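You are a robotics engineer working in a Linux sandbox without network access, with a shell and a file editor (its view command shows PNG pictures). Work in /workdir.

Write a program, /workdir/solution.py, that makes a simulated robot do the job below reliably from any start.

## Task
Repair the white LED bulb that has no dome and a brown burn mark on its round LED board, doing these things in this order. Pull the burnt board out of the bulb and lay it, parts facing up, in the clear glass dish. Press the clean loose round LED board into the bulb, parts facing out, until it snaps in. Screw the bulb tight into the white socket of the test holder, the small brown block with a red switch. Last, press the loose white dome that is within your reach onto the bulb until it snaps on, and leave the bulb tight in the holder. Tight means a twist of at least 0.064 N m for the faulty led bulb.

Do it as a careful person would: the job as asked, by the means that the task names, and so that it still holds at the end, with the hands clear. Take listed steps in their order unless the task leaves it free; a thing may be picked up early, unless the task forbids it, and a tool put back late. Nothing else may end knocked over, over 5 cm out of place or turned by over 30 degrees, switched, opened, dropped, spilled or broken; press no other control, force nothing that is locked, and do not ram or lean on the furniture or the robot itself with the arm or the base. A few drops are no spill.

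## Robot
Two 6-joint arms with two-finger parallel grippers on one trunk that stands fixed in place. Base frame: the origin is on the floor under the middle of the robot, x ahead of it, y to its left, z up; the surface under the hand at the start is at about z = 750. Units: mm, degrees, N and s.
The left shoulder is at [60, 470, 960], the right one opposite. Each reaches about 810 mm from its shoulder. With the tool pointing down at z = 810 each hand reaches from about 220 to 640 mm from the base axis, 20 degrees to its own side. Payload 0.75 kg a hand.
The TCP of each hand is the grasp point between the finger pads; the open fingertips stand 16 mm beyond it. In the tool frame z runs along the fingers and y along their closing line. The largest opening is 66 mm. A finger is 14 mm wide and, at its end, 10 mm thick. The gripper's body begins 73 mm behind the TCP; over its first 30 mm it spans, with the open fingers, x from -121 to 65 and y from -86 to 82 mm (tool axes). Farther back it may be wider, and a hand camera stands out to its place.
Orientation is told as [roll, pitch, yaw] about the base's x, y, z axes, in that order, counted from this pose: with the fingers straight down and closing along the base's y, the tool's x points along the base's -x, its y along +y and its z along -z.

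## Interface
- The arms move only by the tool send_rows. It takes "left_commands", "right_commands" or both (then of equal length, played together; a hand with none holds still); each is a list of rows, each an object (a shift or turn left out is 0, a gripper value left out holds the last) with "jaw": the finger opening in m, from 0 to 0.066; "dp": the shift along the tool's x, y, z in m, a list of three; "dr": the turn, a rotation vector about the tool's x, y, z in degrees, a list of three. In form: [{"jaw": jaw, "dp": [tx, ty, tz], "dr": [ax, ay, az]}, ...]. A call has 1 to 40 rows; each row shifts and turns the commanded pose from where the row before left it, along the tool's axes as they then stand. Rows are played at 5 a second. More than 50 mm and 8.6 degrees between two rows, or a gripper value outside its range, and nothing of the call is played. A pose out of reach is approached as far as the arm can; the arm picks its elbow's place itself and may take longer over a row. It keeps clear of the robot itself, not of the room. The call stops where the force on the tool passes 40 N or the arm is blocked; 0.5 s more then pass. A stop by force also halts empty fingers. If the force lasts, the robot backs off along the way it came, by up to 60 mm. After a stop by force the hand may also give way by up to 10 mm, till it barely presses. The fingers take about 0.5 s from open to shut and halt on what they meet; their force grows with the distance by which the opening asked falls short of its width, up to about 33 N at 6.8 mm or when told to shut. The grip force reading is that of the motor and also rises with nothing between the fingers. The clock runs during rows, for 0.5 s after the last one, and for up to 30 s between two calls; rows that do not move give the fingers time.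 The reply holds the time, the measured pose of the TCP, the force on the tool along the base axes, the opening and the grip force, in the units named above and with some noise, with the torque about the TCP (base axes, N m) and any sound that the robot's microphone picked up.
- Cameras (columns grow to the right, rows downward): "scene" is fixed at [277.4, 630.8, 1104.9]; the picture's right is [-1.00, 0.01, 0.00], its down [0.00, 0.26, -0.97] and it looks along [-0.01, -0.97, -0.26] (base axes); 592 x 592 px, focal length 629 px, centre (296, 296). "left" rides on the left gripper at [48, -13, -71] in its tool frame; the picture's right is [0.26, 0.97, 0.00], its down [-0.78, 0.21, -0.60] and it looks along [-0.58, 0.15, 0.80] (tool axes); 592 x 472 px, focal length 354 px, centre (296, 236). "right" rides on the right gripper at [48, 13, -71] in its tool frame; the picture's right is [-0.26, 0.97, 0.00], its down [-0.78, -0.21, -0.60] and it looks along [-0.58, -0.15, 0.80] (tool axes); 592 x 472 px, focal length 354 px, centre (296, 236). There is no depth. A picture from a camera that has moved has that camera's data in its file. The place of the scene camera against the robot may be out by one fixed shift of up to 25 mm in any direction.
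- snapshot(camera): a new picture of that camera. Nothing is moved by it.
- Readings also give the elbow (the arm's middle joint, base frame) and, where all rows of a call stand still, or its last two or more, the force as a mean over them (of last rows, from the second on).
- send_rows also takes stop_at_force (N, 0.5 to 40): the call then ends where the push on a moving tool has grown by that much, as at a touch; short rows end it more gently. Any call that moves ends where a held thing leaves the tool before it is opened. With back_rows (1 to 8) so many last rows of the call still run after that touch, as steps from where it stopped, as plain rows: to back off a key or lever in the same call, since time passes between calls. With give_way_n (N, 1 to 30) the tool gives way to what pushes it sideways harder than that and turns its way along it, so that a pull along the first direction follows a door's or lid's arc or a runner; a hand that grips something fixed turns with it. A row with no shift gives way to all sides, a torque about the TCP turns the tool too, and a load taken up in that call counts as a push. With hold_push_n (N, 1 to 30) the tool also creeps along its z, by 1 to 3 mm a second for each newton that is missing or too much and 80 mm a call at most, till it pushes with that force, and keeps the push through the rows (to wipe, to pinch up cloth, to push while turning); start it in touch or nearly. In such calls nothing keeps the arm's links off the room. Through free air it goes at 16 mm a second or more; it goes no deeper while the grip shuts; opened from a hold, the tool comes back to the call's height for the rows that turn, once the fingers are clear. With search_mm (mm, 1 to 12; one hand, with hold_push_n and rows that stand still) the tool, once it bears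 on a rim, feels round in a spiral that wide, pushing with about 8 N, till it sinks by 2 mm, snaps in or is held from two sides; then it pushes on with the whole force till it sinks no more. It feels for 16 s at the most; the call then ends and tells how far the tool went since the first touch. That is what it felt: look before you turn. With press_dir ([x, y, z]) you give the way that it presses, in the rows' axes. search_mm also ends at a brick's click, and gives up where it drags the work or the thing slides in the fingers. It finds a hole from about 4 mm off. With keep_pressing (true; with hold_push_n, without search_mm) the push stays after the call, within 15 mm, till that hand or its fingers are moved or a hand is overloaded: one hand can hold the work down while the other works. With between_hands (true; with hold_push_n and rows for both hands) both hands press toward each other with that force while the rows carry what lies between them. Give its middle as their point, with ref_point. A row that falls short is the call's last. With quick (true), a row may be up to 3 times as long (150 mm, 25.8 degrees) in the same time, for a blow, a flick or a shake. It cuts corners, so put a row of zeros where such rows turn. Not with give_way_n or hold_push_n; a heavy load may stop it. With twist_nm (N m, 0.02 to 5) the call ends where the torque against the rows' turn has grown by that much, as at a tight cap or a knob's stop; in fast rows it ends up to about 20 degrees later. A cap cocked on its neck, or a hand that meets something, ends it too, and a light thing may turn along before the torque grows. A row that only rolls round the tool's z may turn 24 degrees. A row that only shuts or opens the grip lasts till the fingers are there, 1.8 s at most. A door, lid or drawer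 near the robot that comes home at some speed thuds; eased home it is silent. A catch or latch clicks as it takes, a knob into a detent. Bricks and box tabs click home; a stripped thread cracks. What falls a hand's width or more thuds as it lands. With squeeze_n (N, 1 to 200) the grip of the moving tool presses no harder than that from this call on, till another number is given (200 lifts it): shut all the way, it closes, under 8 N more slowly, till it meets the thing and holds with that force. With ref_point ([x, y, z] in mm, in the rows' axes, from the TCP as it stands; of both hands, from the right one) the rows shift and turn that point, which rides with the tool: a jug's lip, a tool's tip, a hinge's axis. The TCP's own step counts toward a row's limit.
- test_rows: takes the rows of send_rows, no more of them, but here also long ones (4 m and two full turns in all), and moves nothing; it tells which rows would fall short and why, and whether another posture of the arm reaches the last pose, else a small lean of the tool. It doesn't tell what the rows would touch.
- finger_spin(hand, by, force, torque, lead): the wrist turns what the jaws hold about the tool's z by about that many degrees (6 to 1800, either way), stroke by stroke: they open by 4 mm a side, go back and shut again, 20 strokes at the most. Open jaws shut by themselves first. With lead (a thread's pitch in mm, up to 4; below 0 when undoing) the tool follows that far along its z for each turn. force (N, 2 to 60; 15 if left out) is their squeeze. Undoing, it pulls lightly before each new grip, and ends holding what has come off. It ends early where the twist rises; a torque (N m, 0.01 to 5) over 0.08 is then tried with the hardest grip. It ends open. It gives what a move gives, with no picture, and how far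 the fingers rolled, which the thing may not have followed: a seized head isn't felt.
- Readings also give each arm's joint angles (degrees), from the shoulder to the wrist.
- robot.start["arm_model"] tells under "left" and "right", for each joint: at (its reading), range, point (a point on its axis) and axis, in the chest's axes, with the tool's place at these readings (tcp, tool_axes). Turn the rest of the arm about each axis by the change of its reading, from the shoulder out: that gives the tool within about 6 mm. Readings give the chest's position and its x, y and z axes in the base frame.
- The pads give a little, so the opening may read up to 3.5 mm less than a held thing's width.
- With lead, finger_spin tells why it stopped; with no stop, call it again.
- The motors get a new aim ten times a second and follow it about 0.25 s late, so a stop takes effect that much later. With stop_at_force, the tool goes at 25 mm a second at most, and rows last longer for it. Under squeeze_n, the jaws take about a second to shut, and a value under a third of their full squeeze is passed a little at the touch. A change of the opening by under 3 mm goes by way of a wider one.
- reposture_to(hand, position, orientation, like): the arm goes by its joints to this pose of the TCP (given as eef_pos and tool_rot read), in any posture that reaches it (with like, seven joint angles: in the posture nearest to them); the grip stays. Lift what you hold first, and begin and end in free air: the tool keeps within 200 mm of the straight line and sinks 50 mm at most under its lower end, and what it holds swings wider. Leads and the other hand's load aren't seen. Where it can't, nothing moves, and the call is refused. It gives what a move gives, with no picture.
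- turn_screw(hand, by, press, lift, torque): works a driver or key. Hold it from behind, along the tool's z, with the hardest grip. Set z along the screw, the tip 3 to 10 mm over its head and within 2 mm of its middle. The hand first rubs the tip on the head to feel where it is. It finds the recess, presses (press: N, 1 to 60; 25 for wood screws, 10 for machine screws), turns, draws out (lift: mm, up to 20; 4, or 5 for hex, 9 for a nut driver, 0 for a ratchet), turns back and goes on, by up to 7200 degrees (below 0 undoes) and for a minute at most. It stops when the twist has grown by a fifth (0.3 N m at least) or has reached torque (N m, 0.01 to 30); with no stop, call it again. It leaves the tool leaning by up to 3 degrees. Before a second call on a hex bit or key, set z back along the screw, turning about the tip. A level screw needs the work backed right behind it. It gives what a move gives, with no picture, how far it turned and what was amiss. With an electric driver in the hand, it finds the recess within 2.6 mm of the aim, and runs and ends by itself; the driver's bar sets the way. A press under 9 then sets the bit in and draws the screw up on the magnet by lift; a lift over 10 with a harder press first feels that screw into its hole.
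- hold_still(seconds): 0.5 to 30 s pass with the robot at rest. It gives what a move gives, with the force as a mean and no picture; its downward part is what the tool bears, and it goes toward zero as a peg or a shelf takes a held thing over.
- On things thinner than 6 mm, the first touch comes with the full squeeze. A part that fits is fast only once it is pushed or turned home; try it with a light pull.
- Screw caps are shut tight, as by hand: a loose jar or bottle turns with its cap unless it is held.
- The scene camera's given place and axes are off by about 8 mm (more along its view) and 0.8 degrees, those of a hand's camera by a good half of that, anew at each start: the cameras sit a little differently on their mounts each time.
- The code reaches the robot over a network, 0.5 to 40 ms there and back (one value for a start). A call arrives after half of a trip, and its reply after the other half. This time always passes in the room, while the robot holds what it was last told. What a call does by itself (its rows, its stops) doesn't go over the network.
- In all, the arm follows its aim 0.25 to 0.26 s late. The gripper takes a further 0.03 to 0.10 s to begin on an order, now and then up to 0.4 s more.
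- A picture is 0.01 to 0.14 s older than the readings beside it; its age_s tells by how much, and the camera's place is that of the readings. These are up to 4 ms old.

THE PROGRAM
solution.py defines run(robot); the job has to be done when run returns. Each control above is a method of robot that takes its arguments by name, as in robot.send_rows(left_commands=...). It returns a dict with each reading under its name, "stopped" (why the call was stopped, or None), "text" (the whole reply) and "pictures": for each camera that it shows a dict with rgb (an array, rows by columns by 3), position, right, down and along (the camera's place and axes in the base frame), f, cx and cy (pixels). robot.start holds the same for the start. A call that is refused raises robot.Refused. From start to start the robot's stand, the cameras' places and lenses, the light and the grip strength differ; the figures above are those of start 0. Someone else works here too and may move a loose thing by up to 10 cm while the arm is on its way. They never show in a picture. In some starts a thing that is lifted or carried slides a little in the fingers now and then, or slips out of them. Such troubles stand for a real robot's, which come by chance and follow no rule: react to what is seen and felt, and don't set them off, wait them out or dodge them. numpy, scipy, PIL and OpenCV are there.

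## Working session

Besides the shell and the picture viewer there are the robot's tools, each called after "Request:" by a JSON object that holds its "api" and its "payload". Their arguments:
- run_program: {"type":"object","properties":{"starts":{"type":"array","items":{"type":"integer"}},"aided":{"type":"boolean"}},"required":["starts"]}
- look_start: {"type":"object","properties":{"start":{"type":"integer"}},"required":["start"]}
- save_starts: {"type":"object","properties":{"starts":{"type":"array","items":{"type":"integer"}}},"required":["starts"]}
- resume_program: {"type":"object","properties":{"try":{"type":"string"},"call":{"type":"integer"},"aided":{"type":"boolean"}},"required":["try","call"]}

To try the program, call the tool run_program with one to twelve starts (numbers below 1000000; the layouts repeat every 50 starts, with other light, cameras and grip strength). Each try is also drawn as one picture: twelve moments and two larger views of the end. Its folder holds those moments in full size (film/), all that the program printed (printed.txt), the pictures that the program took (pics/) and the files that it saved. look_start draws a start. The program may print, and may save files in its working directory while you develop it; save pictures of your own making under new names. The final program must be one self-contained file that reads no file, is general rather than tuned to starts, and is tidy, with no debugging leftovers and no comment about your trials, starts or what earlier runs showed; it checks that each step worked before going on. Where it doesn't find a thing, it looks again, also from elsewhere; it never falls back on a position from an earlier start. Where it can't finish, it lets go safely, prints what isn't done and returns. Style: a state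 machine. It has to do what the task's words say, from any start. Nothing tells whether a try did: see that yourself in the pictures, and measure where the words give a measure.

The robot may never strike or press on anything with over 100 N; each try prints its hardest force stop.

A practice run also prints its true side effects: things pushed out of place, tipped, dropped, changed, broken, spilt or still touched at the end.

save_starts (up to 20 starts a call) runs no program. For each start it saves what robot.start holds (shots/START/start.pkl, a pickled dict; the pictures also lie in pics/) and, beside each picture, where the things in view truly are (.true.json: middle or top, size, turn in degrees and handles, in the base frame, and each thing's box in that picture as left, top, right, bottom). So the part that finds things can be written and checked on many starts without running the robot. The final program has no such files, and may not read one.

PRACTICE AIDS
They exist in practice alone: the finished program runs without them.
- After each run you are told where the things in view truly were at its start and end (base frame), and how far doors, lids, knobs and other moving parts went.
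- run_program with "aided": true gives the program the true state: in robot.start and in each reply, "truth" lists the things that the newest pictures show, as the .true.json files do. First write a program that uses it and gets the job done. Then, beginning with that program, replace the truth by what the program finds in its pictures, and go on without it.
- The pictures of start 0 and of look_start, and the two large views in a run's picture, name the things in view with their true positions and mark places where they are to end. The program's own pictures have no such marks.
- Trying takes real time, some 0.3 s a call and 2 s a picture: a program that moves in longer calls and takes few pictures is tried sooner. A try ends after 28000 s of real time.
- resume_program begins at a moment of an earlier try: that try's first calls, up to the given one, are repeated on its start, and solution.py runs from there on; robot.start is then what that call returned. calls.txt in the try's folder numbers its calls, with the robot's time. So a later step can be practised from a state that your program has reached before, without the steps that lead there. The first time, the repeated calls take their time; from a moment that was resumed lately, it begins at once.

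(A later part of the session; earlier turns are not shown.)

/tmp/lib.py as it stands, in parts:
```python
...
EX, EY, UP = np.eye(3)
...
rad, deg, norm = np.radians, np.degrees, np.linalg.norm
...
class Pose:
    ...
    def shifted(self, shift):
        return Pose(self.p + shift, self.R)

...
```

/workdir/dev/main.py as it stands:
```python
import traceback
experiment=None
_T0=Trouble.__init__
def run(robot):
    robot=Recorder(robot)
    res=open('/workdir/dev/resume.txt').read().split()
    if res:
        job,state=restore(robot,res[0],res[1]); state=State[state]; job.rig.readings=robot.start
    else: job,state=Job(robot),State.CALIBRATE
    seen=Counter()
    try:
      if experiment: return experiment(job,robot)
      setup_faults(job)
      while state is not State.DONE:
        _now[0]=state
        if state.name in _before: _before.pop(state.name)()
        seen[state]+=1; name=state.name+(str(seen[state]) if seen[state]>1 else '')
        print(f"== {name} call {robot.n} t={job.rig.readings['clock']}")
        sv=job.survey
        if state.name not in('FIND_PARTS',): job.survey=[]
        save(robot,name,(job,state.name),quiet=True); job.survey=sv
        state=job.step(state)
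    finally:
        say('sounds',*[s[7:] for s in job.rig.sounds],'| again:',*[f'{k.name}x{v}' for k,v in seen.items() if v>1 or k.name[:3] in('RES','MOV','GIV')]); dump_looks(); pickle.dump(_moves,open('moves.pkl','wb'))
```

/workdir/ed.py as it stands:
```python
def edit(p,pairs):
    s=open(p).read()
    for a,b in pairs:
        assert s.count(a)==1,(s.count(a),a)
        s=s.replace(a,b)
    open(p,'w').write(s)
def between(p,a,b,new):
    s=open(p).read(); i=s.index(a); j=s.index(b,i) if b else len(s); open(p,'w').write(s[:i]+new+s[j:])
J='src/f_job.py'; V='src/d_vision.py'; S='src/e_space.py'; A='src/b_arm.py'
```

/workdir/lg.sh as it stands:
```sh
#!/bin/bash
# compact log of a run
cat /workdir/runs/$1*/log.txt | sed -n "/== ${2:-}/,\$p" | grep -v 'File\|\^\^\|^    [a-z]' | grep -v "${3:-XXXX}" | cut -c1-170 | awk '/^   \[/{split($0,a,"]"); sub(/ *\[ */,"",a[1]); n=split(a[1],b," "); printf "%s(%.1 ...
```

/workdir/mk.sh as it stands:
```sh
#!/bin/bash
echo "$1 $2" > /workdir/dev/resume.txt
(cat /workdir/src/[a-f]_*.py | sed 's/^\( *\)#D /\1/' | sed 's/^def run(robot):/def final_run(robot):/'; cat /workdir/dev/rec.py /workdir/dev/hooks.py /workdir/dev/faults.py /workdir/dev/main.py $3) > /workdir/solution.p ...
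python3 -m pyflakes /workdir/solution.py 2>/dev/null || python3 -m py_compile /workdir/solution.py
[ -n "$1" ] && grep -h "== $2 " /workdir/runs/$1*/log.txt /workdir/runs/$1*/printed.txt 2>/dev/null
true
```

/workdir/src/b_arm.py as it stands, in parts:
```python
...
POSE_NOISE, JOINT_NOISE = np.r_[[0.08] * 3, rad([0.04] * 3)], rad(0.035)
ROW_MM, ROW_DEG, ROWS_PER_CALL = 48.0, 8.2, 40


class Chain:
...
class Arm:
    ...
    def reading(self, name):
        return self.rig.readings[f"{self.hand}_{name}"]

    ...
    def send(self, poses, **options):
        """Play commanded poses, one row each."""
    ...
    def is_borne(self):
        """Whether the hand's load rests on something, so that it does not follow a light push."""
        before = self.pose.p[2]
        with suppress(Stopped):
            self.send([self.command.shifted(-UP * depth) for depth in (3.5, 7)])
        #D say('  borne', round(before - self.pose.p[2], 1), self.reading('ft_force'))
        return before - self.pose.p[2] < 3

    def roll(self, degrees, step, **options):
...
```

Request:
{"api": "run_program", "payload": {"starts": [73,74,75], "aided": true}}

```text
start 73: the program ran to its end; ended at 321 s after 328 calls; force stops 0; side effects: none; picture: runs/060_start73/film.png
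truly, at the start (base frame, mm): faulty led bulb middle [370.0, 0.0, 786.0], turned -90.0 degrees; faulty led board middle [370.0, 0.0, 827.0], turned -90.0 degrees; glass dish middle [370.0, -200.0, 763.0], turned -90.0 degrees; bulb test holder middle [547.0, 169.0, 775.0], turned -90.0 degrees; bulb diffuser middle [360.0, 120.0, 768.0], turned -90.0 degrees; new led board middle [350.0, -100.0, 757.0], turned -90.0 degrees; bulb test switch middle [546.0, 136.0, 778.0], turned to -12.0 degrees (shut -12.0, open 12.0); black crocodile clip middle [523.0, -89.0, 754.0], turned 176.0 degrees; green hook clip middle [539.0, -45.0, 753.0], turned 99.0 degrees; bulb test holder cord middle [541.0, 279.0, 767.0]; yellow hook clip middle [551.0, -43.0, 753.0], turned 96.0 degrees; red hook clip middle [565.0, -54.0, 753.0], turned 103.0 degrees; green hook clip lead middle [621.0, -200.0, 752.0]; yellow hook clip lead middle [625.0, -197.0, 752.0]; red lead plug middle [587.0, -55.0, 754.0], turned 104.0 degrees; black tester clip middle [596.0, -341.0, 755.0], turned -56.0 degrees
truly, at the end (base frame, mm): faulty led bulb middle [547.0, 200.0, 812.0], turned 116.0 degrees; faulty led board middle [373.0, -198.0, 761.0], turned -84.0 degrees; glass dish middle [370.0, -200.0, 763.0], turned -90.0 degrees; bulb test holder middle [547.0, 169.0, 775.0], turned -90.0 degrees; bulb diffuser middle [547.0, 200.0, 868.0], turned -90.0 degrees; bulb test holder cord middle [541.0, 279.0, 767.0]; driver chip middle [533.0, -520.0, 751.0], turned -50.0 degrees; red tester clip middle [584.0, -398.0, 755.0], turned -98.0 degrees; red probe lead middle [555.0, -538.0, 753.0]; black tester clip middle [596.0, -341.0, 755.0], turned -56.0 degrees; red probe plug middle [595.0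, -426.0, 754.0], turned -98.0 degrees; black probe lead middle [596.0, -431.0, 754.0]; bulb test switch middle [546.0, 136.0, 778.0], turned to -12.0 degrees (shut -12.0, open 12.0); black probe plug middle [624.0, -353.0, 754.0], turned -56.0 degrees; tweezers middle [529.0, -628.0, 755.0], turned 76.0 degrees; tweezer leaf middle [531.0, -641.0, 754.0], turned to -0.0 degrees (shut 0.0, open 4.0)
truly, parts that move: bulb test switch turns from -12 (shut) to 12 (open) degrees: -12 at the start, -12 to -12 on the way, -12 at the end; white cupboard door turns from 0 (shut) to 100 (open) degrees: 0 at the start, 0 to 0 on the way, 0 at the end; tweezer leaf turns from 0 (shut) to 4 (open) degrees: -0 at the start, -0 to -0 on the way, -0 at the end
  borne 0.3 [-29.0, 16.6, 21.3]
sounds pop snap snap | again:

start 74: the program ran to its end; ended at 310 s after 315 calls; force stops 0; side effects: none; picture: runs/060_start74/film.png
truly, at the start (base frame, mm): faulty led bulb middle [320.0, -50.0, 786.0], turned -90.0 degrees; faulty led board middle [320.0, -50.0, 827.0], turned -90.0 degrees; glass dish middle [320.0, -250.0, 763.0], turned -90.0 degrees; bulb test holder middle [497.0, 119.0, 775.0], turned -90.0 degrees; new led board middle [300.0, -150.0, 757.0], turned -90.0 degrees; black crocodile clip middle [473.0, -139.0, 754.0], turned 176.0 degrees; bulb diffuser middle [310.0, 70.0, 768.0], turned -90.0 degrees; green hook clip middle [489.0, -95.0, 753.0], turned 99.0 degrees; green hook clip lead middle [571.0, -250.0, 752.0]; yellow hook clip middle [501.0, -93.0, 753.0], turned 96.0 degrees; yellow hook clip lead middle [575.0, -247.0, 752.0]; red hook clip middle [515.0, -104.0, 753.0], turned 103.0 degrees; red hook clip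 lead middle [584.0, -250.0, 752.0]; black tester clip middle [546.0, -391.0, 755.0], turned -56.0 degrees; black crocodile clip lead middle [591.0, -233.0, 753.0]; red lead plug middle [537.0, -105.0, 754.0], turned 104.0 degrees
truly, at the end (base frame, mm): faulty led bulb middle [497.0, 150.0, 812.0], turned 172.0 degrees; faulty led board middle [323.0, -249.0, 761.0], turned -88.0 degrees; glass dish middle [320.0, -250.0, 763.0], turned -90.0 degrees; bulb test holder middle [497.0, 119.0, 775.0], turned -90.0 degrees; bulb diffuser middle [497.0, 150.0, 868.0], turned -91.0 degrees; bulb test holder cord middle [491.0, 229.0, 767.0]; red tester clip middle [534.0, -448.0, 755.0], turned -98.0 degrees; black tester clip middle [546.0, -391.0, 755.0], turned -56.0 degrees; driver chip middle [483.0, -570.0, 751.0], turned -50.0 degrees; red probe plug middle [545.0, -476.0, 754.0], turned -98.0 degrees; black probe lead middle [546.0, -481.0, 754.0]; black probe plug middle [574.0, -403.0, 754.0], turned -56.0 degrees; red probe lead middle [505.0, -588.0, 753.0]; green hook clip lead middle [571.0, -250.0, 752.0]; yellow hook clip lead middle [575.0, -247.0, 752.0]; red hook clip lead middle [584.0, -250.0, 752.0]
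truly, parts that move: bulb test switch turns from -12 (shut) to 12 (open) degrees: -12 at the start, -12 to -12 on the way, -12 at the end
  borne 1.7 [-14.6, 10.4, 15.7]
sounds pop snap snap | again:

start 75: the program ran to its end; ended at 332 s after 338 calls; force stops 0; side effects: none; picture: runs/060_start75/film.png
truly, at the start (base frame, mm): faulty led bulb middle [420.0, 0.0, 786.0], turned -90.0 degrees; faulty led board middle [420.0, 0.0, 827.0], turned -90.0 degrees; glass dish middle [420.0, -200.0, 763.0], turned -90.0 degrees; bulb test holder middle [597.0, 170.0, 775.0], turned -90.0 degrees; new led board middle [400.0, -100.0, 757.0], turned -90.0 degrees; bulb diffuser middle [410.0, 120.0, 768.0], turned -90.0 degrees; black crocodile clip middle [573.0, -89.0, 754.0], turned 176.0 degrees; green hook clip middle [589.0, -45.0, 753.0], turned 99.0 degrees; yellow hook clip middle [601.0, -43.0, 753.0], turned 96.0 degrees; red hook clip middle [615.0, -54.0, 753.0], turned 103.0 degrees; usb lead socket middle [627.0, -26.0, 754.0], turned 95.0 degrees; red lead plug middle [637.0, -55.0, 754.0], turned 104.0 degrees; bulb test switch middle [596.0, 136.0, 778.0], turned to -12.0 degrees (shut -12.0, open 12.0); green hook clip lead middle [671.0, -200.0, 752.0]; yellow hook clip lead middle [675.0, -197.0, 752.0]
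truly, at the end (base frame, mm): faulty led bulb middle [597.0, 200.0, 812.0], turned 94.0 degrees; faulty led board middle [421.0, -198.0, 761.0], turned -89.0 degrees; glass dish middle [420.0, -200.0, 763.0], turned -90.0 degrees; bulb test holder middle [597.0, 170.0, 775.0], turned -90.0 degrees; bulb diffuser middle [597.0, 200.0, 868.0], turned -90.0 degrees; bulb test holder plug middle [615.0, 352.0, 781.0], turned 0.0 degrees; bulb test holder cord middle [591.0, 279.0, 767.0]; driver chip middle [583.0, -520.0, 751.0], turned -50.0 degrees; red tester clip middle [634.0, -398.0, 755.0], turned -98.0 degrees; red probe lead middle [605.0, -538.0, 753.0]; black tester clip middle [646.0, -340.0, 755.0], turned -56.0 degrees; red probe plug middle [645.0, -426.0, 754.0], turned -98.0 degrees; black probe lead middle [646.0, -431.0, 754.0]
truly, parts that move: bulb test switch turns from -12 (shut) to 12 (open) degrees: -12 at the start, -12 to -12 on the way, -12 at the end
  borne 1.9 [-10.9, 5.2, 11.1]
sounds pop snap snap | again:
```

```bash
cd /workdir && cat > /tmp/e.py <<'E'
from ed import *
edit(A,[
("""        with suppress(Stopped):
            self.send([self.command.shifted(-UP * depth) for depth in (3.5, 7)])
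""","""        with suppress(Stopped):
            for _ in range(2):
                if norm(self.reading("ft_force")) < FIRM_PUSH:
                    self.send([self.command.shifted(-3.5 * UP)])
"""),
("ROW_MM, ROW_DEG, ROWS_PER_CALL = 48.0, 8.2, 40\n","ROW_MM, ROW_DEG, ROWS_PER_CALL = 48.0, 8.2, 40\nFIRM_PUSH = 25.0  # N, more than the joints' friction accounts for\n"),
])
E
python3 /tmp/e.py && cat > dev/faults.txt <<'E'
{76:[('move','CLEAN_BOARD',-50,30,120)],
 77:[('move','BULB',60,-40,70)],
 78:[('move','DOME',-50,70,0),('hover','PRESS_BOARD')],
}
E
./mk.sh
```

```text
(no output)
```

Request:
{"api": "run_program", "payload": {"starts": [76,77,78], "aided": true}}

```text
start 76: the program ran to its end; ended at 404 s after 423 calls; force stops 0; side effects: none; picture: runs/061_start76/film.png
truly, at the start (base frame, mm): faulty led bulb middle [320.0, 0.0, 786.0], turned -90.0 degrees; faulty led board middle [320.0, 0.0, 827.0], turned -90.0 degrees; glass dish middle [320.0, -200.0, 763.0], turned -90.0 degrees; bulb test holder middle [497.0, 169.0, 775.0], turned -90.0 degrees; bulb test switch middle [496.0, 136.0, 778.0], turned to -12.0 degrees (shut -12.0, open 12.0); bulb diffuser middle [310.0, 120.0, 768.0], turned -90.0 degrees; black crocodile clip middle [473.0, -89.0, 754.0], turned 176.0 degrees; new led board middle [300.0, -100.0, 757.0], turned -90.0 degrees; green hook clip middle [489.0, -45.0, 753.0], turned 99.0 degrees; bulb test holder cord middle [491.0, 279.0, 767.0]; yellow hook clip middle [501.0, -43.0, 753.0], turned 96.0 degrees; red hook clip middle [515.0, -54.0, 753.0], turned 103.0 degrees; hot air wand middle [574.0, 210.0, 780.0], turned 90.0 degrees; red lead plug middle [537.0, -55.0, 754.0], turned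 104.0 degrees; usb lead socket middle [527.0, -26.0, 754.0], turned 95.0 degrees; green hook clip lead middle [571.0, -200.0, 752.0]
truly, at the end (base frame, mm): faulty led bulb middle [497.0, 200.0, 812.0], turned 172.0 degrees; faulty led board middle [321.0, -198.0, 761.0], turned -87.0 degrees; glass dish middle [320.0, -200.0, 763.0], turned -90.0 degrees; bulb test holder middle [497.0, 169.0, 775.0], turned -90.0 degrees; bulb diffuser middle [497.0, 200.0, 868.0], turned -90.0 degrees; bulb test holder cord middle [491.0, 279.0, 767.0]; driver chip middle [483.0, -520.0, 751.0], turned -50.0 degrees; red tester clip middle [534.0, -398.0, 755.0], turned -98.0 degrees; black tester clip middle [546.0, -341.0, 755.0], turned -56.0 degrees; red probe plug middle [545.0, -426.0, 754.0], turned -98.0 degrees; black probe lead middle [546.0, -431.0, 754.0]; red probe lead middle [505.0, -538.0, 753.0]; bulb test switch middle [496.0, 136.0, 778.0], turned to -12.0 degrees (shut -12.0, open 12.0); black probe plug middle [574.0, -353.0, 754.0], turned -56.0 degrees; hot air wand middle [574.0, 210.0, 780.0], turned 90.0 degrees; red test probe middle [544.0, -554.0, 755.0], turned 97.0 degrees
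truly, parts that move: bulb test switch turns from -12 (shut) to 12 (open) degrees: -12 at the start, -12 to -12 on the way, -12 at the end
FAULT moved CLEAN_BOARD -50 30 120
  borne 5.8 [-8.7, 5.6, 10.0]
  borne 2.1 [-10.1, 7.2, 13.6]
sounds pop snap snap | again: SCREW_BULBx2 RESEAT_BULBx1

start 77: the program ran to its end; ended at 403 s after 392 calls; force stops 0; side effects: none; picture: runs/061_start77/film.png
truly, at the start (base frame, mm): faulty led bulb middle [420.0, 50.0, 786.0], turned -90.0 degrees; faulty led board middle [420.0, 50.0, 827.0], turned -90.0 degrees; glass dish middle [420.0, -150.0, 763.0], turned -90.0 degrees; bulb test holder middle [597.0, 220.0, 775.0], turned -90.0 degrees; new led board middle [400.0, -50.0, 757.0], turned -90.0 degrees; bulb diffuser middle [410.0, 170.0, 768.0], turned -90.0 degrees; black crocodile clip middle [573.0, -39.0, 754.0], turned 176.0 degrees; bulb test switch middle [596.0, 186.0, 778.0], turned to -12.0 degrees (shut -12.0, open 12.0); green hook clip middle [589.0, 5.0, 753.0], turned 99.0 degrees; yellow hook clip middle [601.0, 7.0, 753.0], turned 96.0 degrees; bulb test holder cord middle [591.0, 329.0, 767.0]; red hook clip middle [615.0, -4.0, 753.0], turned 103.0 degrees; usb lead socket middle [627.0, 24.0, 754.0], turned 95.0 degrees; red lead plug middle [637.0, -5.0, 754.0], turned 104.0 degrees; bulb test holder plug middle [615.0, 402.0, 781.0], turned 0.0 degrees; hot air wand middle [674.0, 260.0, 780.0], turned 90.0 degrees
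truly, at the end (base frame, mm): faulty led bulb middle [597.0, 250.0, 812.0], turned 180.0 degrees; faulty led board middle [421.0, -149.0, 761.0], turned -44.0 degrees; glass dish middle [420.0, -150.0, 763.0], turned -90.0 degrees; bulb test holder middle [597.0, 220.0, 775.0], turned -90.0 degrees; bulb diffuser middle [597.0, 250.0, 868.0], turned -90.0 degrees; bulb test holder cord middle [591.0, 329.0, 767.0]; bulb test holder plug middle [615.0, 402.0, 781.0], turned 0.0 degrees; driver chip middle [583.0, -470.0, 751.0], turned -50.0 degrees; red probe lead middle [605.0, -488.0, 753.0]; bulb test switch middle [596.0, 186.0, 778.0], turned to -12.0 degrees (shut -12.0, open 12.0); red tester clip middle [634.0, -348.0, 755.0], turned -98.0 degrees; tweezers middle [579.0, -578.0, 755.0], turned 76.0 degrees; tweezer leaf middle [581.0, -591.0, 754.0], turned to -0.0 degrees (shut 0.0, open 4.0); black probe lead middle [646.0, -381.0, 754.0]; red probe plug middle [645.0, -376.0, 754.0], turned -98.0 degrees
truly, parts that move: bulb test switch turns from -12 (shut) to 12 (open) degrees: -12 at the start, -12 to -12 on the way, -12 at the end; tweezer leaf turns from 0 (shut) to 4 (open) degrees: -0 at the start, -0 to -0 on the way, -0 at the end
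FAULT moved BULB 60 -40 70
searched bulb 1 [-1.8 -0.1  1.2] 0
  borne 1.9 [-19.7, 8.2, 15.2]
sounds pop snap snap | again:

start 78: the program ran to its end; ended at 443 s after 452 calls; force stops 0; side effects: none; picture: runs/061_start78/film.png
truly, at the start (base frame, mm): faulty led bulb middle [370.0, 50.0, 786.0], turned -90.0 degrees; faulty led board middle [370.0, 50.0, 827.0], turned -90.0 degrees; glass dish middle [370.0, -150.0, 763.0], turned -90.0 degrees; bulb test holder middle [547.0, 220.0, 775.0], turned -90.0 degrees; bulb diffuser middle [360.0, 170.0, 768.0], turned -90.0 degrees; new led board middle [350.0, -50.0, 757.0], turned -90.0 degrees; bulb test switch middle [546.0, 186.0, 778.0], turned to -12.0 degrees (shut -12.0, open 12.0); black crocodile clip middle [523.0, -39.0, 754.0], turned 176.0 degrees; bulb test holder cord middle [541.0, 329.0, 767.0]; green hook clip middle [539.0, 5.0, 753.0], turned 99.0 degrees; yellow hook clip middle [551.0, 7.0, 753.0], turned 96.0 degrees; hot air wand middle [624.0, 260.0, 780.0], turned 90.0 degrees; red hook clip middle [565.0, -4.0, 753.0], turned 103.0 degrees; usb lead socket middle [577.0, 24.0, 754.0], turned 95.0 degrees; bulb test holder plug middle [565.0, 402.0, 781.0], turned 0.0 degrees; red lead plug middle [587.0, -5.0, 754.0], turned 104.0 degrees
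truly, at the end (base frame, mm): faulty led bulb middle [547.0, 250.0, 812.0], turned 98.0 degrees; faulty led board middle [373.0, -146.0, 761.0], turned -87.0 degrees; glass dish middle [370.0, -150.0, 763.0], turned -90.0 degrees; bulb test holder middle [547.0, 220.0, 775.0], turned -90.0 degrees; bulb diffuser middle [547.0, 250.0, 868.0], turned -100.0 degrees; bulb test holder cord middle [541.0, 329.0, 767.0]; driver chip middle [533.0, -470.0, 751.0], turned -50.0 degrees; red probe lead middle [555.0, -488.0, 753.0]; red tester clip middle [584.0, -348.0, 755.0], turned -98.0 degrees; bulb test switch middle [546.0, 186.0, 778.0], turned to -12.0 degrees (shut -12.0, open 12.0); black probe lead middle [596.0, -381.0, 754.0]; red probe plug middle [595.0, -376.0, 754.0], turned -98.0 degrees; tweezers middle [529.0, -578.0, 755.0], turned 76.0 degrees; black tester clip middle [596.0, -290.0, 755.0], turned -56.0 degrees; tweezer leaf middle [531.0, -591.0, 754.0], turned to -0.0 degrees (shut 0.0, open 4.0); red test probe middle [594.0, -504.0, 755.0], turned 97.0 degrees
truly, parts that move: bulb test switch turns from -12 (shut) to 12 (open) degrees: -12 at the start, -12 to -12 on the way, -12 at the end; tweezer leaf turns from 0 (shut) to 4 (open) degrees: -0 at the start, -0 to -0 on the way, -0 at the end
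FAULT moved DOME -50 70 0
FAULT dropped clean board at [359.2  34.2 856.6]
Could not press the clean board into the bulb: lost.
The clean board has slipped out of the right hand.
searched clean board 1 [-0.1  0.4 -0.2] 2
  borne 0.2 [-14.9, 5.2, 15.1]
searched dome 1 [-48.1  68.3   0. ] 0
sounds pop snap snap | again: PICK_CLEANx2 PRESS_BOARDx2
```

```bash
cd /workdir && ./lg.sh 061_start76 SET_BULB 'choose\|descend' | head -24; ./lg.sh 061_start78 PRESS_BOARD 'choose\|descend' | head -24;  ./lg.sh 061_start77 HOLD_BULB 'descend' | head -40
```

```text
== SET_BULB call 209 t=202.0
27.7(1.2) 25.5(0.6) 22.2(0.6) 20.9(1.0) 19.(0.3) 18.(0.7) 16.4(1.8) 15.3(0.7) 16.6(1.6) 14.4(2.2) 17.5(1.9) 14.6(1.0) 16.5(1.1) 13.1(0.4) 14.9(1.0) 12.2(0.5) 12.3(1.0) 10.4(0.2) 7.1(0.6) 3.8(0.2) 0.7(1.7) 
  depth -0.7044321523674171 faubulb=[495.0, 203.0, 817.0] t1 y-8.0
  borne 5.8 [-8.7, 5.6, 10.0]
  borne 2.1 [-10.1, 7.2, 13.6]
== SCREW_BULB call 241 t=231.9
  in socket [ 0.2 -0.2 -9. ] [-0.1 -0.1] faubulb=[497.0, 200.0, 808.0] t0 y-8.0
== RESEAT_BULB call 251 t=244.2
  in socket [ 0.5 -0.2 -8.5] [-0.1 -0.2] faubulb=[497.0, 200.0, 808.0] t0 y-8.0
  load [ 0.1 -0.5 -0.8] [ 0.  -0.2 -0.2] w 55.9 sup 0.89
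  load [-0.  0.  0.] [-0. -0. -0.] w 55.9 sup 0.88
9.(0.7) 5.9(0.9) 4.3(1.1) 4.2(1.1) 4.1(0.9) 3.2(0.1) 3.1(0.2) 1.8(0.1) 1.5(0.1) 0.7(0.6) 0.3(0.7) 
== SCREW_BULB2 call 289 t=273.9
  in socket [ 0.3 -0.1  0.9] [-0.  -0.2] faubulb=[497.0, 200.0, 818.0] t0 y-8.0
stroke: the bulb turned 108 degrees, twist 0.00 N m -116.0
stroke: the bulb turned 107 degrees, twist 0.00 N m 136.0
stroke: the bulb turned 106 degrees, twist 0.00 N m 30.0
stroke: the bulb turned 108 degrees, twist 0.00 N m -78.0
stroke: the bulb turned 106 degrees, twist 0.00 N m 176.0
stroke: the bulb turned 1 degrees, twist 0.16 N m 172.0
  tight [ 0.4 -0.1 -4.6] faubulb=[497.0, 200.0, 812.0] t0 y172.0
== PICK_DOME call 374 t=360.7
  load [ 0.1 -0.2  0.6] [ 0. -0. -0.] w 55.6 sup 0.78
== PRESS_DOME call 399 t=380.8
== PRESS_BOARD call 194 t=180.4
  load [0.  0.1 0.1] [ 0.1  0.  -0. ] w 6.6 sup 0.94
FAULT dropped clean board at [359.2  34.2 856.6]
Could not press the clean board into the bulb: lost.
== RECOVER call 202 t=188.8
The clean board has slipped out of the right hand.
== PICK_CLEAN2 call 208 t=195.6
  board in 0.91
searched clean board 1 [-0.1  0.4 -0.2] 2
  board in 0.82
  load [-0.3 -0.5  0.3] [ 0.2 -0.1 -0.1] w 6.7 sup 0.9
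17.3(2.1) 12.7(0.3) 10.1(1.0) 6.5(0.9) 3.4(0.4) 2.8(1.3) 1.(2.0) 0.1(1.2) -0.1(0.8) -0.(1.2) -0.1(1.4) -0.2(1.6) 
  bulb [368.9  41.9 824.8] [ 1.7 -2. ] sup 0.83 free [-0. -0.  0.] [ 1.8 -2.1] before [ 1.3 -1.3] faubulb=[370.0, 49.0, 790.0] t2 y-88.0
  load [-0.2  0.4 -0.2] [ 0.1  0.1 -0. ] w 7.1 sup 1.0
== PRESS_BOARD2 call 266 t=249.3
  load [-0.2  0.6  0. ] [ 0.1  0.1 -0. ] w 7.3 sup 0.81
10.2(1.3) 8.(1.7) 7.7(1.8) 7.5(1.4) 7.8(0.5) 7.4(0.9) 5.6(0.1) 5.5(0.1) 3.(0.6) 2.5(0.2) 0.9(0.7) 0.2(0.7) 
  bulb [368.7  41.7 825. ] [ 1.9 -2.3] sup 0.91 free [ 0.  -0.   0.1] [ 1.7 -2.3] before [ 1.6 -2.1] faubulb=[369.0, 48.0, 790.0] t3 y-88.0
  board in 0.89
== SET_BULB call 290 t=271.1
26.7(0.8) 24.9(1.1) 21.2(0.7) 20.6(0.9) 18.3(0.1) 17.9(1.2) 17.8(0.6) 17.2(1.2) 17.2(0.4) 15.5(1.3) 14.6(0.3) 15.4(1.4) 14.5(0.6) 12.2(0.6) 9.3(0.9) 7.8(1.2) 3.8(1.0) 1.5(0.8) 0.4(1.5) 
  depth -0.3486425268253015 faubulb=[547.0, 250.0, 818.0] t0 y-66.0
  borne 0.2 [-14.9, 5.2, 15.1]
== SCREW_BULB call 319 t=299.2
== HOLD_BULB call 112 t=117.0
  choose right [421.5   9.1 874.8] side -84 lean 26>-84 gap 65 term 10 pose 1 q [ 47.  55.  51.  23.  59. -58.]
  choose right [432.5  17.2 868.3] side 172 lean 34>172 gap 67 term 10 pose 1 q [ 63.  64.  38. -34.  69.  81.]
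  choose right [346.7 -22.9 990.4] side -160 lean 20>-160 gap 180 term 11 pose 0 q [ 62.  36.  60. -14.  70.  45.]
searched bulb 1 [-1.8 -0.1  1.2] 0
  choose right [430.7  16.9 869.5] side 172 lean 34>172 gap 67 term 10 pose 1 q [ 63.  63.  39. -34.  69.  81.]
  choose left [480.   15.2 791.5] side 78 lean 66>78 gap 4 term 3 pose 0 q [-31.  73.  53. 100. -61. -61.]
  bulb [479.4   7.8 824.5] [ 2.6 -0.6] sup 0.75 free [-0.1  0.   0.1] [ 2.7 -0.7] before [0.  0.1] faubulb=[479.0, 7.0, 788.0] t3 y-46.0
== PULL_BOARD call 141 t=144.7
  bulb [479.4   7.7 824.6] [ 2.6 -0.7] sup 0.75 free [-0.1  0.   0.1] [ 2.6 -0.8] before [ 2.6 -0.6] faubulb=[479.0, 7.0, 788.0] t3 y-46.0
  choose right [427.   14.2 864.8] side 174 lean 39>175 gap 18 term 2 pose 2 q [ 64.  60.  48. -42.  63.  87.]
  load [-0.7 -0.3 -0.1] [ 0.2 -0.3 -0.4] w 6.9 sup 0.74
== LAY_BOARD call 163 t=161.9
  choose right [ 404.3 -158.6  774.8] side 173 lean 43>175 gap 47 term 0 pose 0 q [ 57.  46. 101. -77.  38. 129.]
  load [-0.1  0.9  0.5] [-0.1 -0.   1.4] w 7.1 sup 0.85
  load [-0.1  0.1  0. ] [ 0.1 -0.2  0.6] w 7.1 sup 0.96
8.7(2.7) 3.3(2.0) 3.(1.0) 1.4(2.3) 1.1(2.7) 1.(0.6) 0.8(1.8) 0.5(1.7) 
  choose right [ 382.4 -141.6  877. ] side 180 lean 0>-180 gap 84 term 10 pose 0 q [46. 38. 77.  0. 65. 46.]
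== PICK_CLEAN call 190 t=187.1
  bulb [478.8   6.2 826.7] [ 2.3 -1.2] sup 0.81 free [-0.5  0.1  0.4] [ 2.5 -1.4] before [ 2.5 -0.5] faubulb=[478.0, 6.0, 790.0] t3 y-45.0
  choose right [410.4 -89.4 805.4] side -72 lean 26>-72 gap 21 term 9 pose 0 q [ 38.  50.  75.  32.  50. -90.]
  load [ 0.2  0.6 -0.2] [ 0.1 -0.1  0. ] w 7.0 sup 1.0
== PRESS_BOARD call 212 t=207.2
  choose right [467.4   2.6 847.3] side -94 lean 27>-88 gap 16 term 2 pose 0 q [ 43.  62.  43.  24.  59. -54.]
  load [ 0.1  0.1 -0.2] [-0.  -0.1 -0. ] w 7.0 sup 0.66
12.2(1.3) 12.2(1.2) 9.2(1.1) 9.3(0.7) 7.4(0.5) 6.3(0.7) 5.4(0.8) 3.1(1.3) 3.(1.2) 2.9(1.1) 2.8(1.2) 2.8(0.3) 2.6(0.4) 1.(0.4) 
  bulb [478.8   5.4 827.5] [ 1.8 -1.8] sup 0.77 free [-0.4  0.1  0.3] [ 2.  -1.9] before [ 2.  -1.2] faubulb=[479.0, 5.0, 791.0] t3 y-45.0
  board in 0.79
== SET_BULB call 239 t=234.7
  choose left [589.7 257.9 821.7] side 132 lean 68>139 gap 29 term 5 pose 0 q [-13.  52.  96.  42. -41. -20.]
28.7(1.2) 24.8(0.1) 21.7(0.8) 19.4(0.9) 18.9(0.3) 15.2(1.9) 16.4(0.2) 15.1(0.6) 14.3(0.5) 13.3(0.9) 10.1(0.6) 8.8(0.5) 4.7(0.4) 1.6(0.5) -0.1(0.7) 
  depth 0.11908495957732157 faubulb=[597.0, 250.0, 819.0] t1 y14.0
  borne 1.9 [-19.7, 8.2, 15.2]
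== SCREW_BULB call 262 t=259.1
  in socket [ 0.4 -0.4 -0.4] [-0.   0.1] faubulb=[597.0, 250.0, 818.0] t0 y15.0
stroke: the bulb turned 101 degrees, twist 0.00 N m -86.0
stroke: the bulb turned 102 degrees, twist 0.00 N m 172.0
stroke: the bulb turned 102 degrees, twist 0.00 N m 70.0
stroke: the bulb turned 103 degrees, twist 0.00 N m -33.0
stroke: the bulb turned 103 degrees, twist 0.00 N m -136.0
```

```bash
cd /workdir && cat > dev/faults.txt <<'E'
{79:[('move','CLEAN_BOARD',-30,65,-90),('hover','PRESS_DOME')],
 80:[('drop','LAY_BOARD',0.15),('drop','SET_BULB',0.3,28)],
}
E
./mk.sh
```

```text
(no output)
```

Request:
{"api": "run_program", "payload": {"starts": [79,80], "aided": true}}

```text
start 79: the program ran to its end; ended at 464 s after 471 calls; force stops 0; side effects: none; picture: runs/062_start79/film.png
truly, at the start (base frame, mm): faulty led bulb middle [370.0, 0.0, 786.0], turned -90.0 degrees; faulty led board middle [370.0, 0.0, 827.0], turned -90.0 degrees; glass dish middle [370.0, -200.0, 763.0], turned -90.0 degrees; bulb test holder middle [547.0, 169.0, 775.0], turned -90.0 degrees; bulb diffuser middle [360.0, 120.0, 768.0], turned -90.0 degrees; new led board middle [350.0, -100.0, 757.0], turned -90.0 degrees; bulb test switch middle [546.0, 136.0, 778.0], turned to -12.0 degrees (shut -12.0, open 12.0); bulb test holder cord middle [541.0, 279.0, 767.0]; black crocodile clip middle [523.0, -89.0, 754.0], turned 176.0 degrees; hot air wand middle [624.0, 210.0, 780.0], turned 90.0 degrees; green hook clip middle [539.0, -45.0, 753.0], turned 99.0 degrees; bulb test holder plug middle [565.0, 352.0, 781.0], turned 0.0 degrees; red hook clip middle [565.0, -54.0, 753.0], turned 103.0 degrees; green hook clip lead middle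 [621.0, -200.0, 752.0]; yellow hook clip lead middle [625.0, -197.0, 752.0]; red hook clip lead middle [634.0, -200.0, 752.0]
truly, at the end (base frame, mm): faulty led bulb middle [547.0, 200.0, 812.0], turned 134.0 degrees; faulty led board middle [371.0, -199.0, 761.0], turned -89.0 degrees; glass dish middle [370.0, -200.0, 763.0], turned -90.0 degrees; bulb test holder middle [547.0, 169.0, 775.0], turned -90.0 degrees; bulb diffuser middle [547.0, 200.0, 868.0], turned -91.0 degrees; bulb test holder cord middle [541.0, 279.0, 767.0]; driver chip middle [533.0, -520.0, 751.0], turned -50.0 degrees; red tester clip middle [584.0, -398.0, 755.0], turned -98.0 degrees; black tester clip middle [596.0, -341.0, 755.0], turned -56.0 degrees; red probe lead middle [555.0, -538.0, 753.0]; red probe plug middle [595.0, -426.0, 754.0], turned -98.0 degrees; black probe lead middle [596.0, -431.0, 754.0]; bulb test switch middle [546.0, 136.0, 778.0], turned to -12.0 degrees (shut -12.0, open 12.0); black probe plug middle [624.0, -353.0, 754.0], turned -56.0 degrees; tweezers middle [529.0, -628.0, 755.0], turned 76.0 degrees; red test probe middle [594.0, -554.0, 755.0], turned 97.0 degrees
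truly, parts that move: bulb test switch turns from -12 (shut) to 12 (open) degrees: -12 at the start, -12 to -12 on the way, -12 at the end; white cupboard door turns from 0 (shut) to 100 (open) degrees: 0 at the start, 0 to 0 on the way, 0 at the end
FAULT moved CLEAN_BOARD -30 65 -90
  borne 3.0 [-8.0, 2.0, 11.0]
FAULT dropped dome at [539.5 204.2 879.1]
Could not press the dome onto the bulb: lost.
sounds pop snap snap | again: FIND_SOCKETx2 SCREW_BULBx2 RESEAT_BULBx1 PICK_DOMEx2 PRESS_DOMEx2

start 80: the program ran to its end; ended at 305 s after 327 calls; force stops 0; side effects: none; picture: runs/062_start80/film.png
truly, at the start (base frame, mm): faulty led bulb middle [420.0, 0.0, 786.0], turned -90.0 degrees; faulty led board middle [420.0, 0.0, 827.0], turned -90.0 degrees; glass dish middle [420.0, -200.0, 763.0], turned -90.0 degrees; bulb test holder middle [597.0, 170.0, 775.0], turned -90.0 degrees; bulb diffuser middle [410.0, 120.0, 768.0], turned -90.0 degrees; new led board middle [400.0, -100.0, 757.0], turned -90.0 degrees; bulb test switch middle [596.0, 136.0, 778.0], turned to -12.0 degrees (shut -12.0, open 12.0); bulb test holder cord middle [591.0, 279.0, 767.0]; black crocodile clip middle [573.0, -89.0, 754.0], turned 176.0 degrees; green hook clip middle [589.0, -45.0, 753.0], turned 99.0 degrees; bulb test holder plug middle [615.0, 352.0, 781.0], turned 0.0 degrees; hot air wand middle [674.0, 210.0, 780.0], turned 90.0 degrees; yellow hook clip middle [601.0, -43.0, 753.0], turned 96.0 degrees
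truly, at the end (base frame, mm): faulty led bulb middle [432.0, 12.0, 770.0], turned -24.0 degrees; faulty led board middle [423.0, -197.0, 761.0], turned -88.0 degrees; glass dish middle [420.0, -200.0, 763.0], turned -90.0 degrees; bulb test holder middle [597.0, 170.0, 775.0], turned -90.0 degrees; bulb diffuser middle [410.0, 120.0, 768.0], turned -90.0 degrees; bulb test holder cord middle [591.0, 279.0, 767.0]; driver chip middle [583.0, -520.0, 751.0], turned -50.0 degrees; red tester clip middle [634.0, -398.0, 755.0], turned -98.0 degrees; red probe lead middle [605.0, -538.0, 753.0]; black tester clip middle [646.0, -340.0, 755.0], turned -56.0 degrees; new led board middle [420.0, -25.0, 779.0], turned -20.0 degrees; red probe plug middle [645.0, -426.0, 754.0], turned -98.0 degrees; black probe lead middle [646.0, -431.0, 754.0]
truly, parts that move: bulb test switch turns from -12 (shut) to 12 (open) degrees: -12 at the start, -12 to -12 on the way, -12 at the end
FAULT dropped burnt board at [416.4 -31.2 880.9]
Could not lay the burnt board in the dish: lost.
The burnt board has slipped out of the right hand.
searched burnt board 2 [ 1.2 54.  79. ] 1
FAULT dropped bulb at [459.1  39.3 858.6]
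Could not set the bulb in the socket: lost.
The bulb has slipped out of the left hand.
Could not take hold of the bulb: the bulb is not to be seen.
Could not take hold of the bulb: the bulb is not to be seen.
Could not take hold of the bulb: the bulb is not to be seen.
Could not take hold of the bulb: the bulb is not to be seen.
Could not take hold of the bulb: the bulb is not to be seen.
Not done: set the bulb in the socket.
Not done: screw the bulb tight.
Not done: press the dome onto the bulb.
sounds pop snap | again: FIND_SOCKETx2 HOLD_BULBx7 LAY_BOARDx2 RECOVERx7 GIVE_UPx1
```

```bash
cd /workdir && ./lg.sh 062_start79 PICK_CLEAN 'descend' | head -30;  ./lg.sh 062_start79 PRESS_DOME 'descend\|choose' | head -24; ./lg.sh 062_start80 LAY_BOARD 'descend\|choose' | head -24
```

```text
== PICK_CLEAN call 164 t=156.1
  bulb [368.4  -3.9 824.2] [ 0.9 -1.9] sup 0.82 free [ 0.1 -0.3  0.3] [ 0.6 -1.7] before [ 1.9 -1.3] faubulb=[372.0, -3.0, 789.0] t2 y-90.0
  choose right [ 357.5 -127.6  813. ] side -72 lean 26>-72 gap 30 term 8 pose 1 q [ 39.  39.  93.  36.  44. -95.]
  choose right [296.6 -52.1 812.8] side -138 lean 26>-138 gap 17 term 1 pose 0 q [ 65.  37.  97. -26.  23.  45.]
  load [-0.3 -0.   0.1] [ 0.2  0.1 -0.6] w 6.9 sup 1.0
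== PRESS_BOARD call 184 t=173.5
  choose right [358.3 -13.1 843.4] side -73 lean 28>-72 gap 24 term 2 pose 0 q [ 48.  48.  70.  31.  51. -76.]
  load [ 0.1 -1.7 -2.3] [-0.3  0.9 -1.4] w 7.2 sup 0.81
  load [-0.  -0.1  0. ] [-0.1 -0.1 -0.2] w 7.2 sup 0.8
9.8(0.4) 10.4(0.5) 10.4(1.8) 7.(0.4) 6.1(1.2) 3.7(0.9) 3.8(0.3) 3.(0.3) 1.7(0.3) 1.(0.7) 
  bulb [368.7  -3.7 824.1] [ 0.7 -2.2] sup 0.89 free [ 0.  -0.2  0.2] [ 0.3 -2. ] before [ 0.7 -1.8] faubulb=[372.0, -2.0, 789.0] t2 y-90.0
  board in 0.83
== SET_BULB call 215 t=201.6
  choose left [536.3 209.2 817.3] side 125 lean 68>131 gap 27 term 5 pose 0 q [-19.  50. 102.  42. -45. -18.]
28.2(1.0) 25.3(0.5) 21.3(0.3) 19.1(0.5) 18.(0.5) 17.5(0.5) 14.3(0.1) 14.6(0.2) 13.4(0.9) 11.8(1.0) 12.1(0.8) 11.2(0.9) 11.1(0.9) 10.9(1.6) 10.1(1.5) 6.2(0.8) 3.(0.6) 
  depth -3.0017002632357617 faubulb=[543.0, 201.0, 822.0] t3 y-19.0
  borne 3.0 [-8.0, 2.0, 11.0]
== SCREW_BULB call 241 t=227.8
  in socket [  0.6   1.6 -10.1] [0.1 0.2] faubulb=[547.0, 202.0, 808.0] t0 y-21.0
== RESEAT_BULB call 251 t=240.3
  in socket [ 0.8  1.9 -9.7] [0.1 0.3] faubulb=[547.0, 202.0, 808.0] t0 y-21.0
  load [0.5 0.3 1. ] [-0.   0.3  0.1] w 57.1 sup 0.9
  load [ 0. -0. -0.] [ 0.   0.1 -0.1] w 57.1 sup 0.89
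10.3(0.6) 10.3(0.3) 9.7(1.2) 5.3(0.7) 3.(0.2) 0.8(1.0) 0.(0.8) -0.2(0.8) -0.2(0.8) 
== SCREW_BULB2 call 284 t=267.0
  in socket [ 0.6 -0.  -0.5] [0.2 0.3] faubulb=[547.0, 200.0, 818.0] t0 y-19.0
stroke: the bulb turned 102 degrees, twist 0.00 N m -122.0
stroke: the bulb turned 103 degrees, twist 0.00 N m 133.0
stroke: the bulb turned 109 degrees, twist 0.00 N m 27.0
stroke: the bulb turned 108 degrees, twist 0.00 N m -81.0
== PRESS_DOME call 393 t=382.6
  load [0.4 0.1 0.4] [0. 0. 0.] w 56.5 sup 0.72
FAULT dropped dome at [539.5 204.2 879.1]
Could not press the dome onto the bulb: lost.
== RECOVER call 403 t=394.4
14.2(1.1) 13.6(3.6) 13.5(3.6) 13.5(3.4) 14.(3.1) 
== FIND_SOCKET2 call 419 t=415.8
== PICK_DOME2 call 423 t=420.1
  load [0.1 0.5 0.3] [-0. -0.  0.] w 55.9 sup 0.72
== PRESS_DOME2 call 447 t=439.8
  load [0.5 0.1 0.4] [-0. -0. -0.] w 55.9 sup 0.79
17.7(1.4) 16.(0.4) 11.7(1.3) 9.4(0.8) 7.(1.3) 7.(0.9) 7.(0.1) 5.3(0.3) 3.9(0.3) 1.5(1.1) 0.1(1.1) -0.4(0.7) -0.(0.8) 
  dome [1.5 0.9 0.8] 0.83
sounds pop snap snap | again: FIND_SOCKETx2 SCREW_BULBx2 RESEAT_BULBx1 PICK_DOMEx2 PRESS_DOMEx2
== LAY_BOARD call 108 t=98.5
FAULT dropped burnt board at [416.4 -31.2 880.9]
Could not lay the burnt board in the dish: lost.
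== RECOVER call 112 t=102.4
The burnt board has slipped out of the right hand.
== PICK_BURNT call 118 t=109.6
searched burnt board 2 [ 1.2 54.  79. ] 1
  load [1.5 0.9 0.4] [ 0.2 -0.1 -0. ] w 6.9 sup 0.96
== LAY_BOARD2 call 148 t=135.0
  load [-0.1  0.5 -0.1] [ 0.2 -0.1  0. ] w 7.0 sup 1.0
7.7(0.8) 5.2(1.1) 3.7(1.2) 1.9(0.4) 0.3(0.4) 0.2(1.4) 0.2(1.9) 0.2(1.6) 0.2(1.6) 0.1(1.5) 
== PICK_CLEAN call 173 t=157.8
  bulb [427.8  -6.7 830.9] [ 1.5 -0.5] sup 0.84 free [ 0.  -0.2  0.2] [ 1.4 -0.4] before [1.4 0.3] faubulb=[422.0, -3.0, 793.0] t2 y-92.0
  load [-0.5  0.7 -0.3] [0.  0.1 0. ] w 7.0 sup 1.0
== PRESS_BOARD call 190 t=171.6
  load [ 0.   0.1 -0. ] [ 0.   0.1 -0. ] w 7.0 sup 0.98
12.(0.4) 10.2(0.1) 7.8(0.1) 6.1(0.8) 4.3(1.6) 4.3(0.8) 3.2(0.7) 1.7(0.6) 0.3(0.6) 
  bulb [427.2  -7.5 831.2] [ 1.3 -0.8] sup 0.90 free [ 0.  -0.1  0.1] [ 1.4 -0.7] before [ 1.3 -0.5] faubulb=[421.0, -3.0, 793.0] t2 y-92.0
  board in 0.82
== SET_BULB call 213 t=192.8
FAULT dropped bulb at [459.1  39.3 858.6]
Could not set the bulb in the socket: lost.
== RECOVER2 call 218 t=199.1
The bulb has slipped out of the left hand.
```

View /workdir/runs/062_start80/film.png

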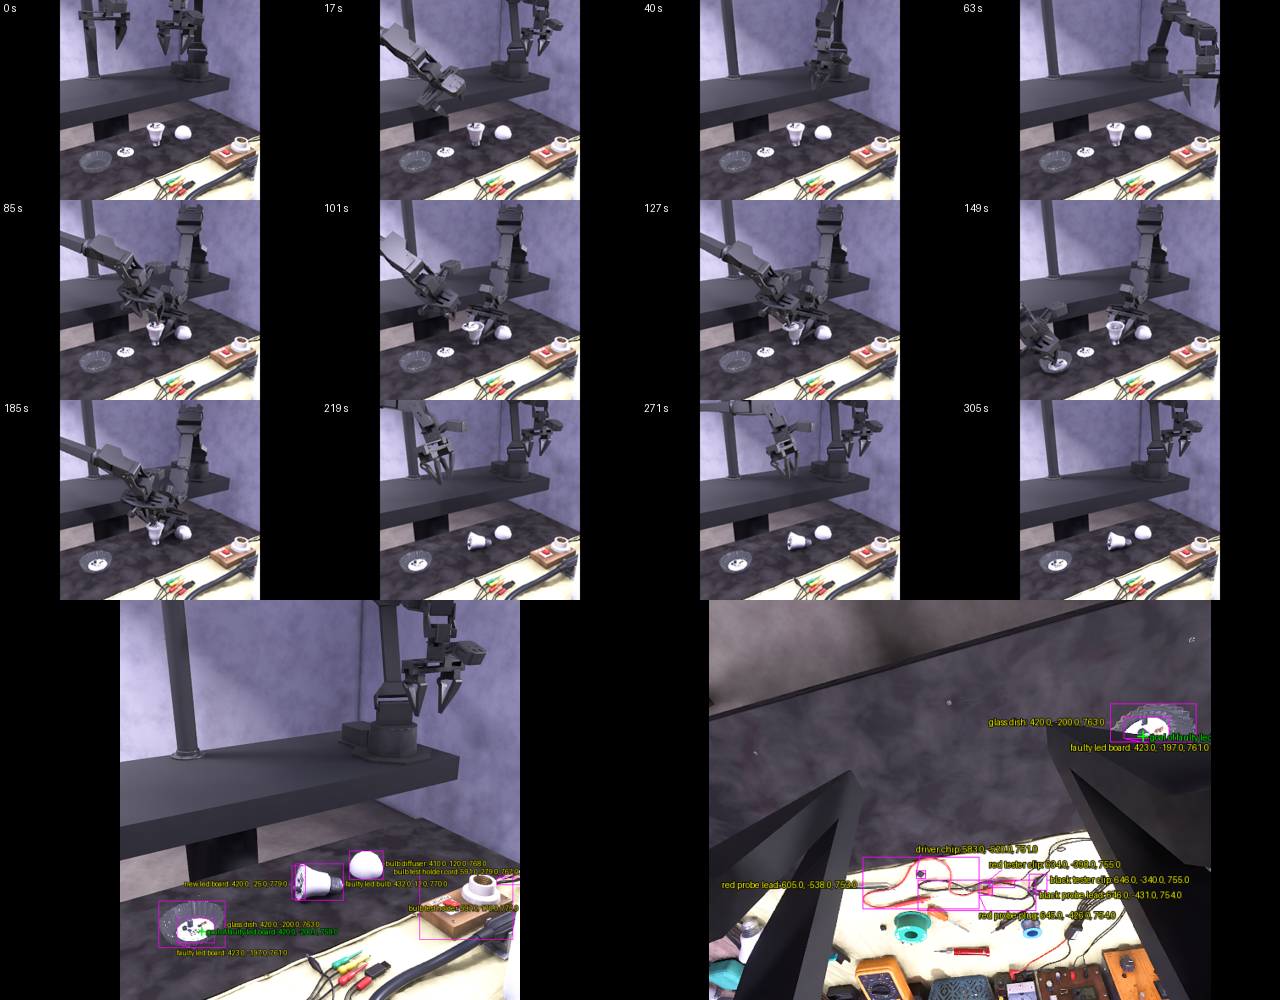

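```bash
cd /workdir && echo '{}' > dev/faults.txt && sed -i "s/#D say('  borne'/#D print('  borne'/" src/b_arm.py && ./mk.sh && cp -r src src_v4
```

```text
(no output)
```

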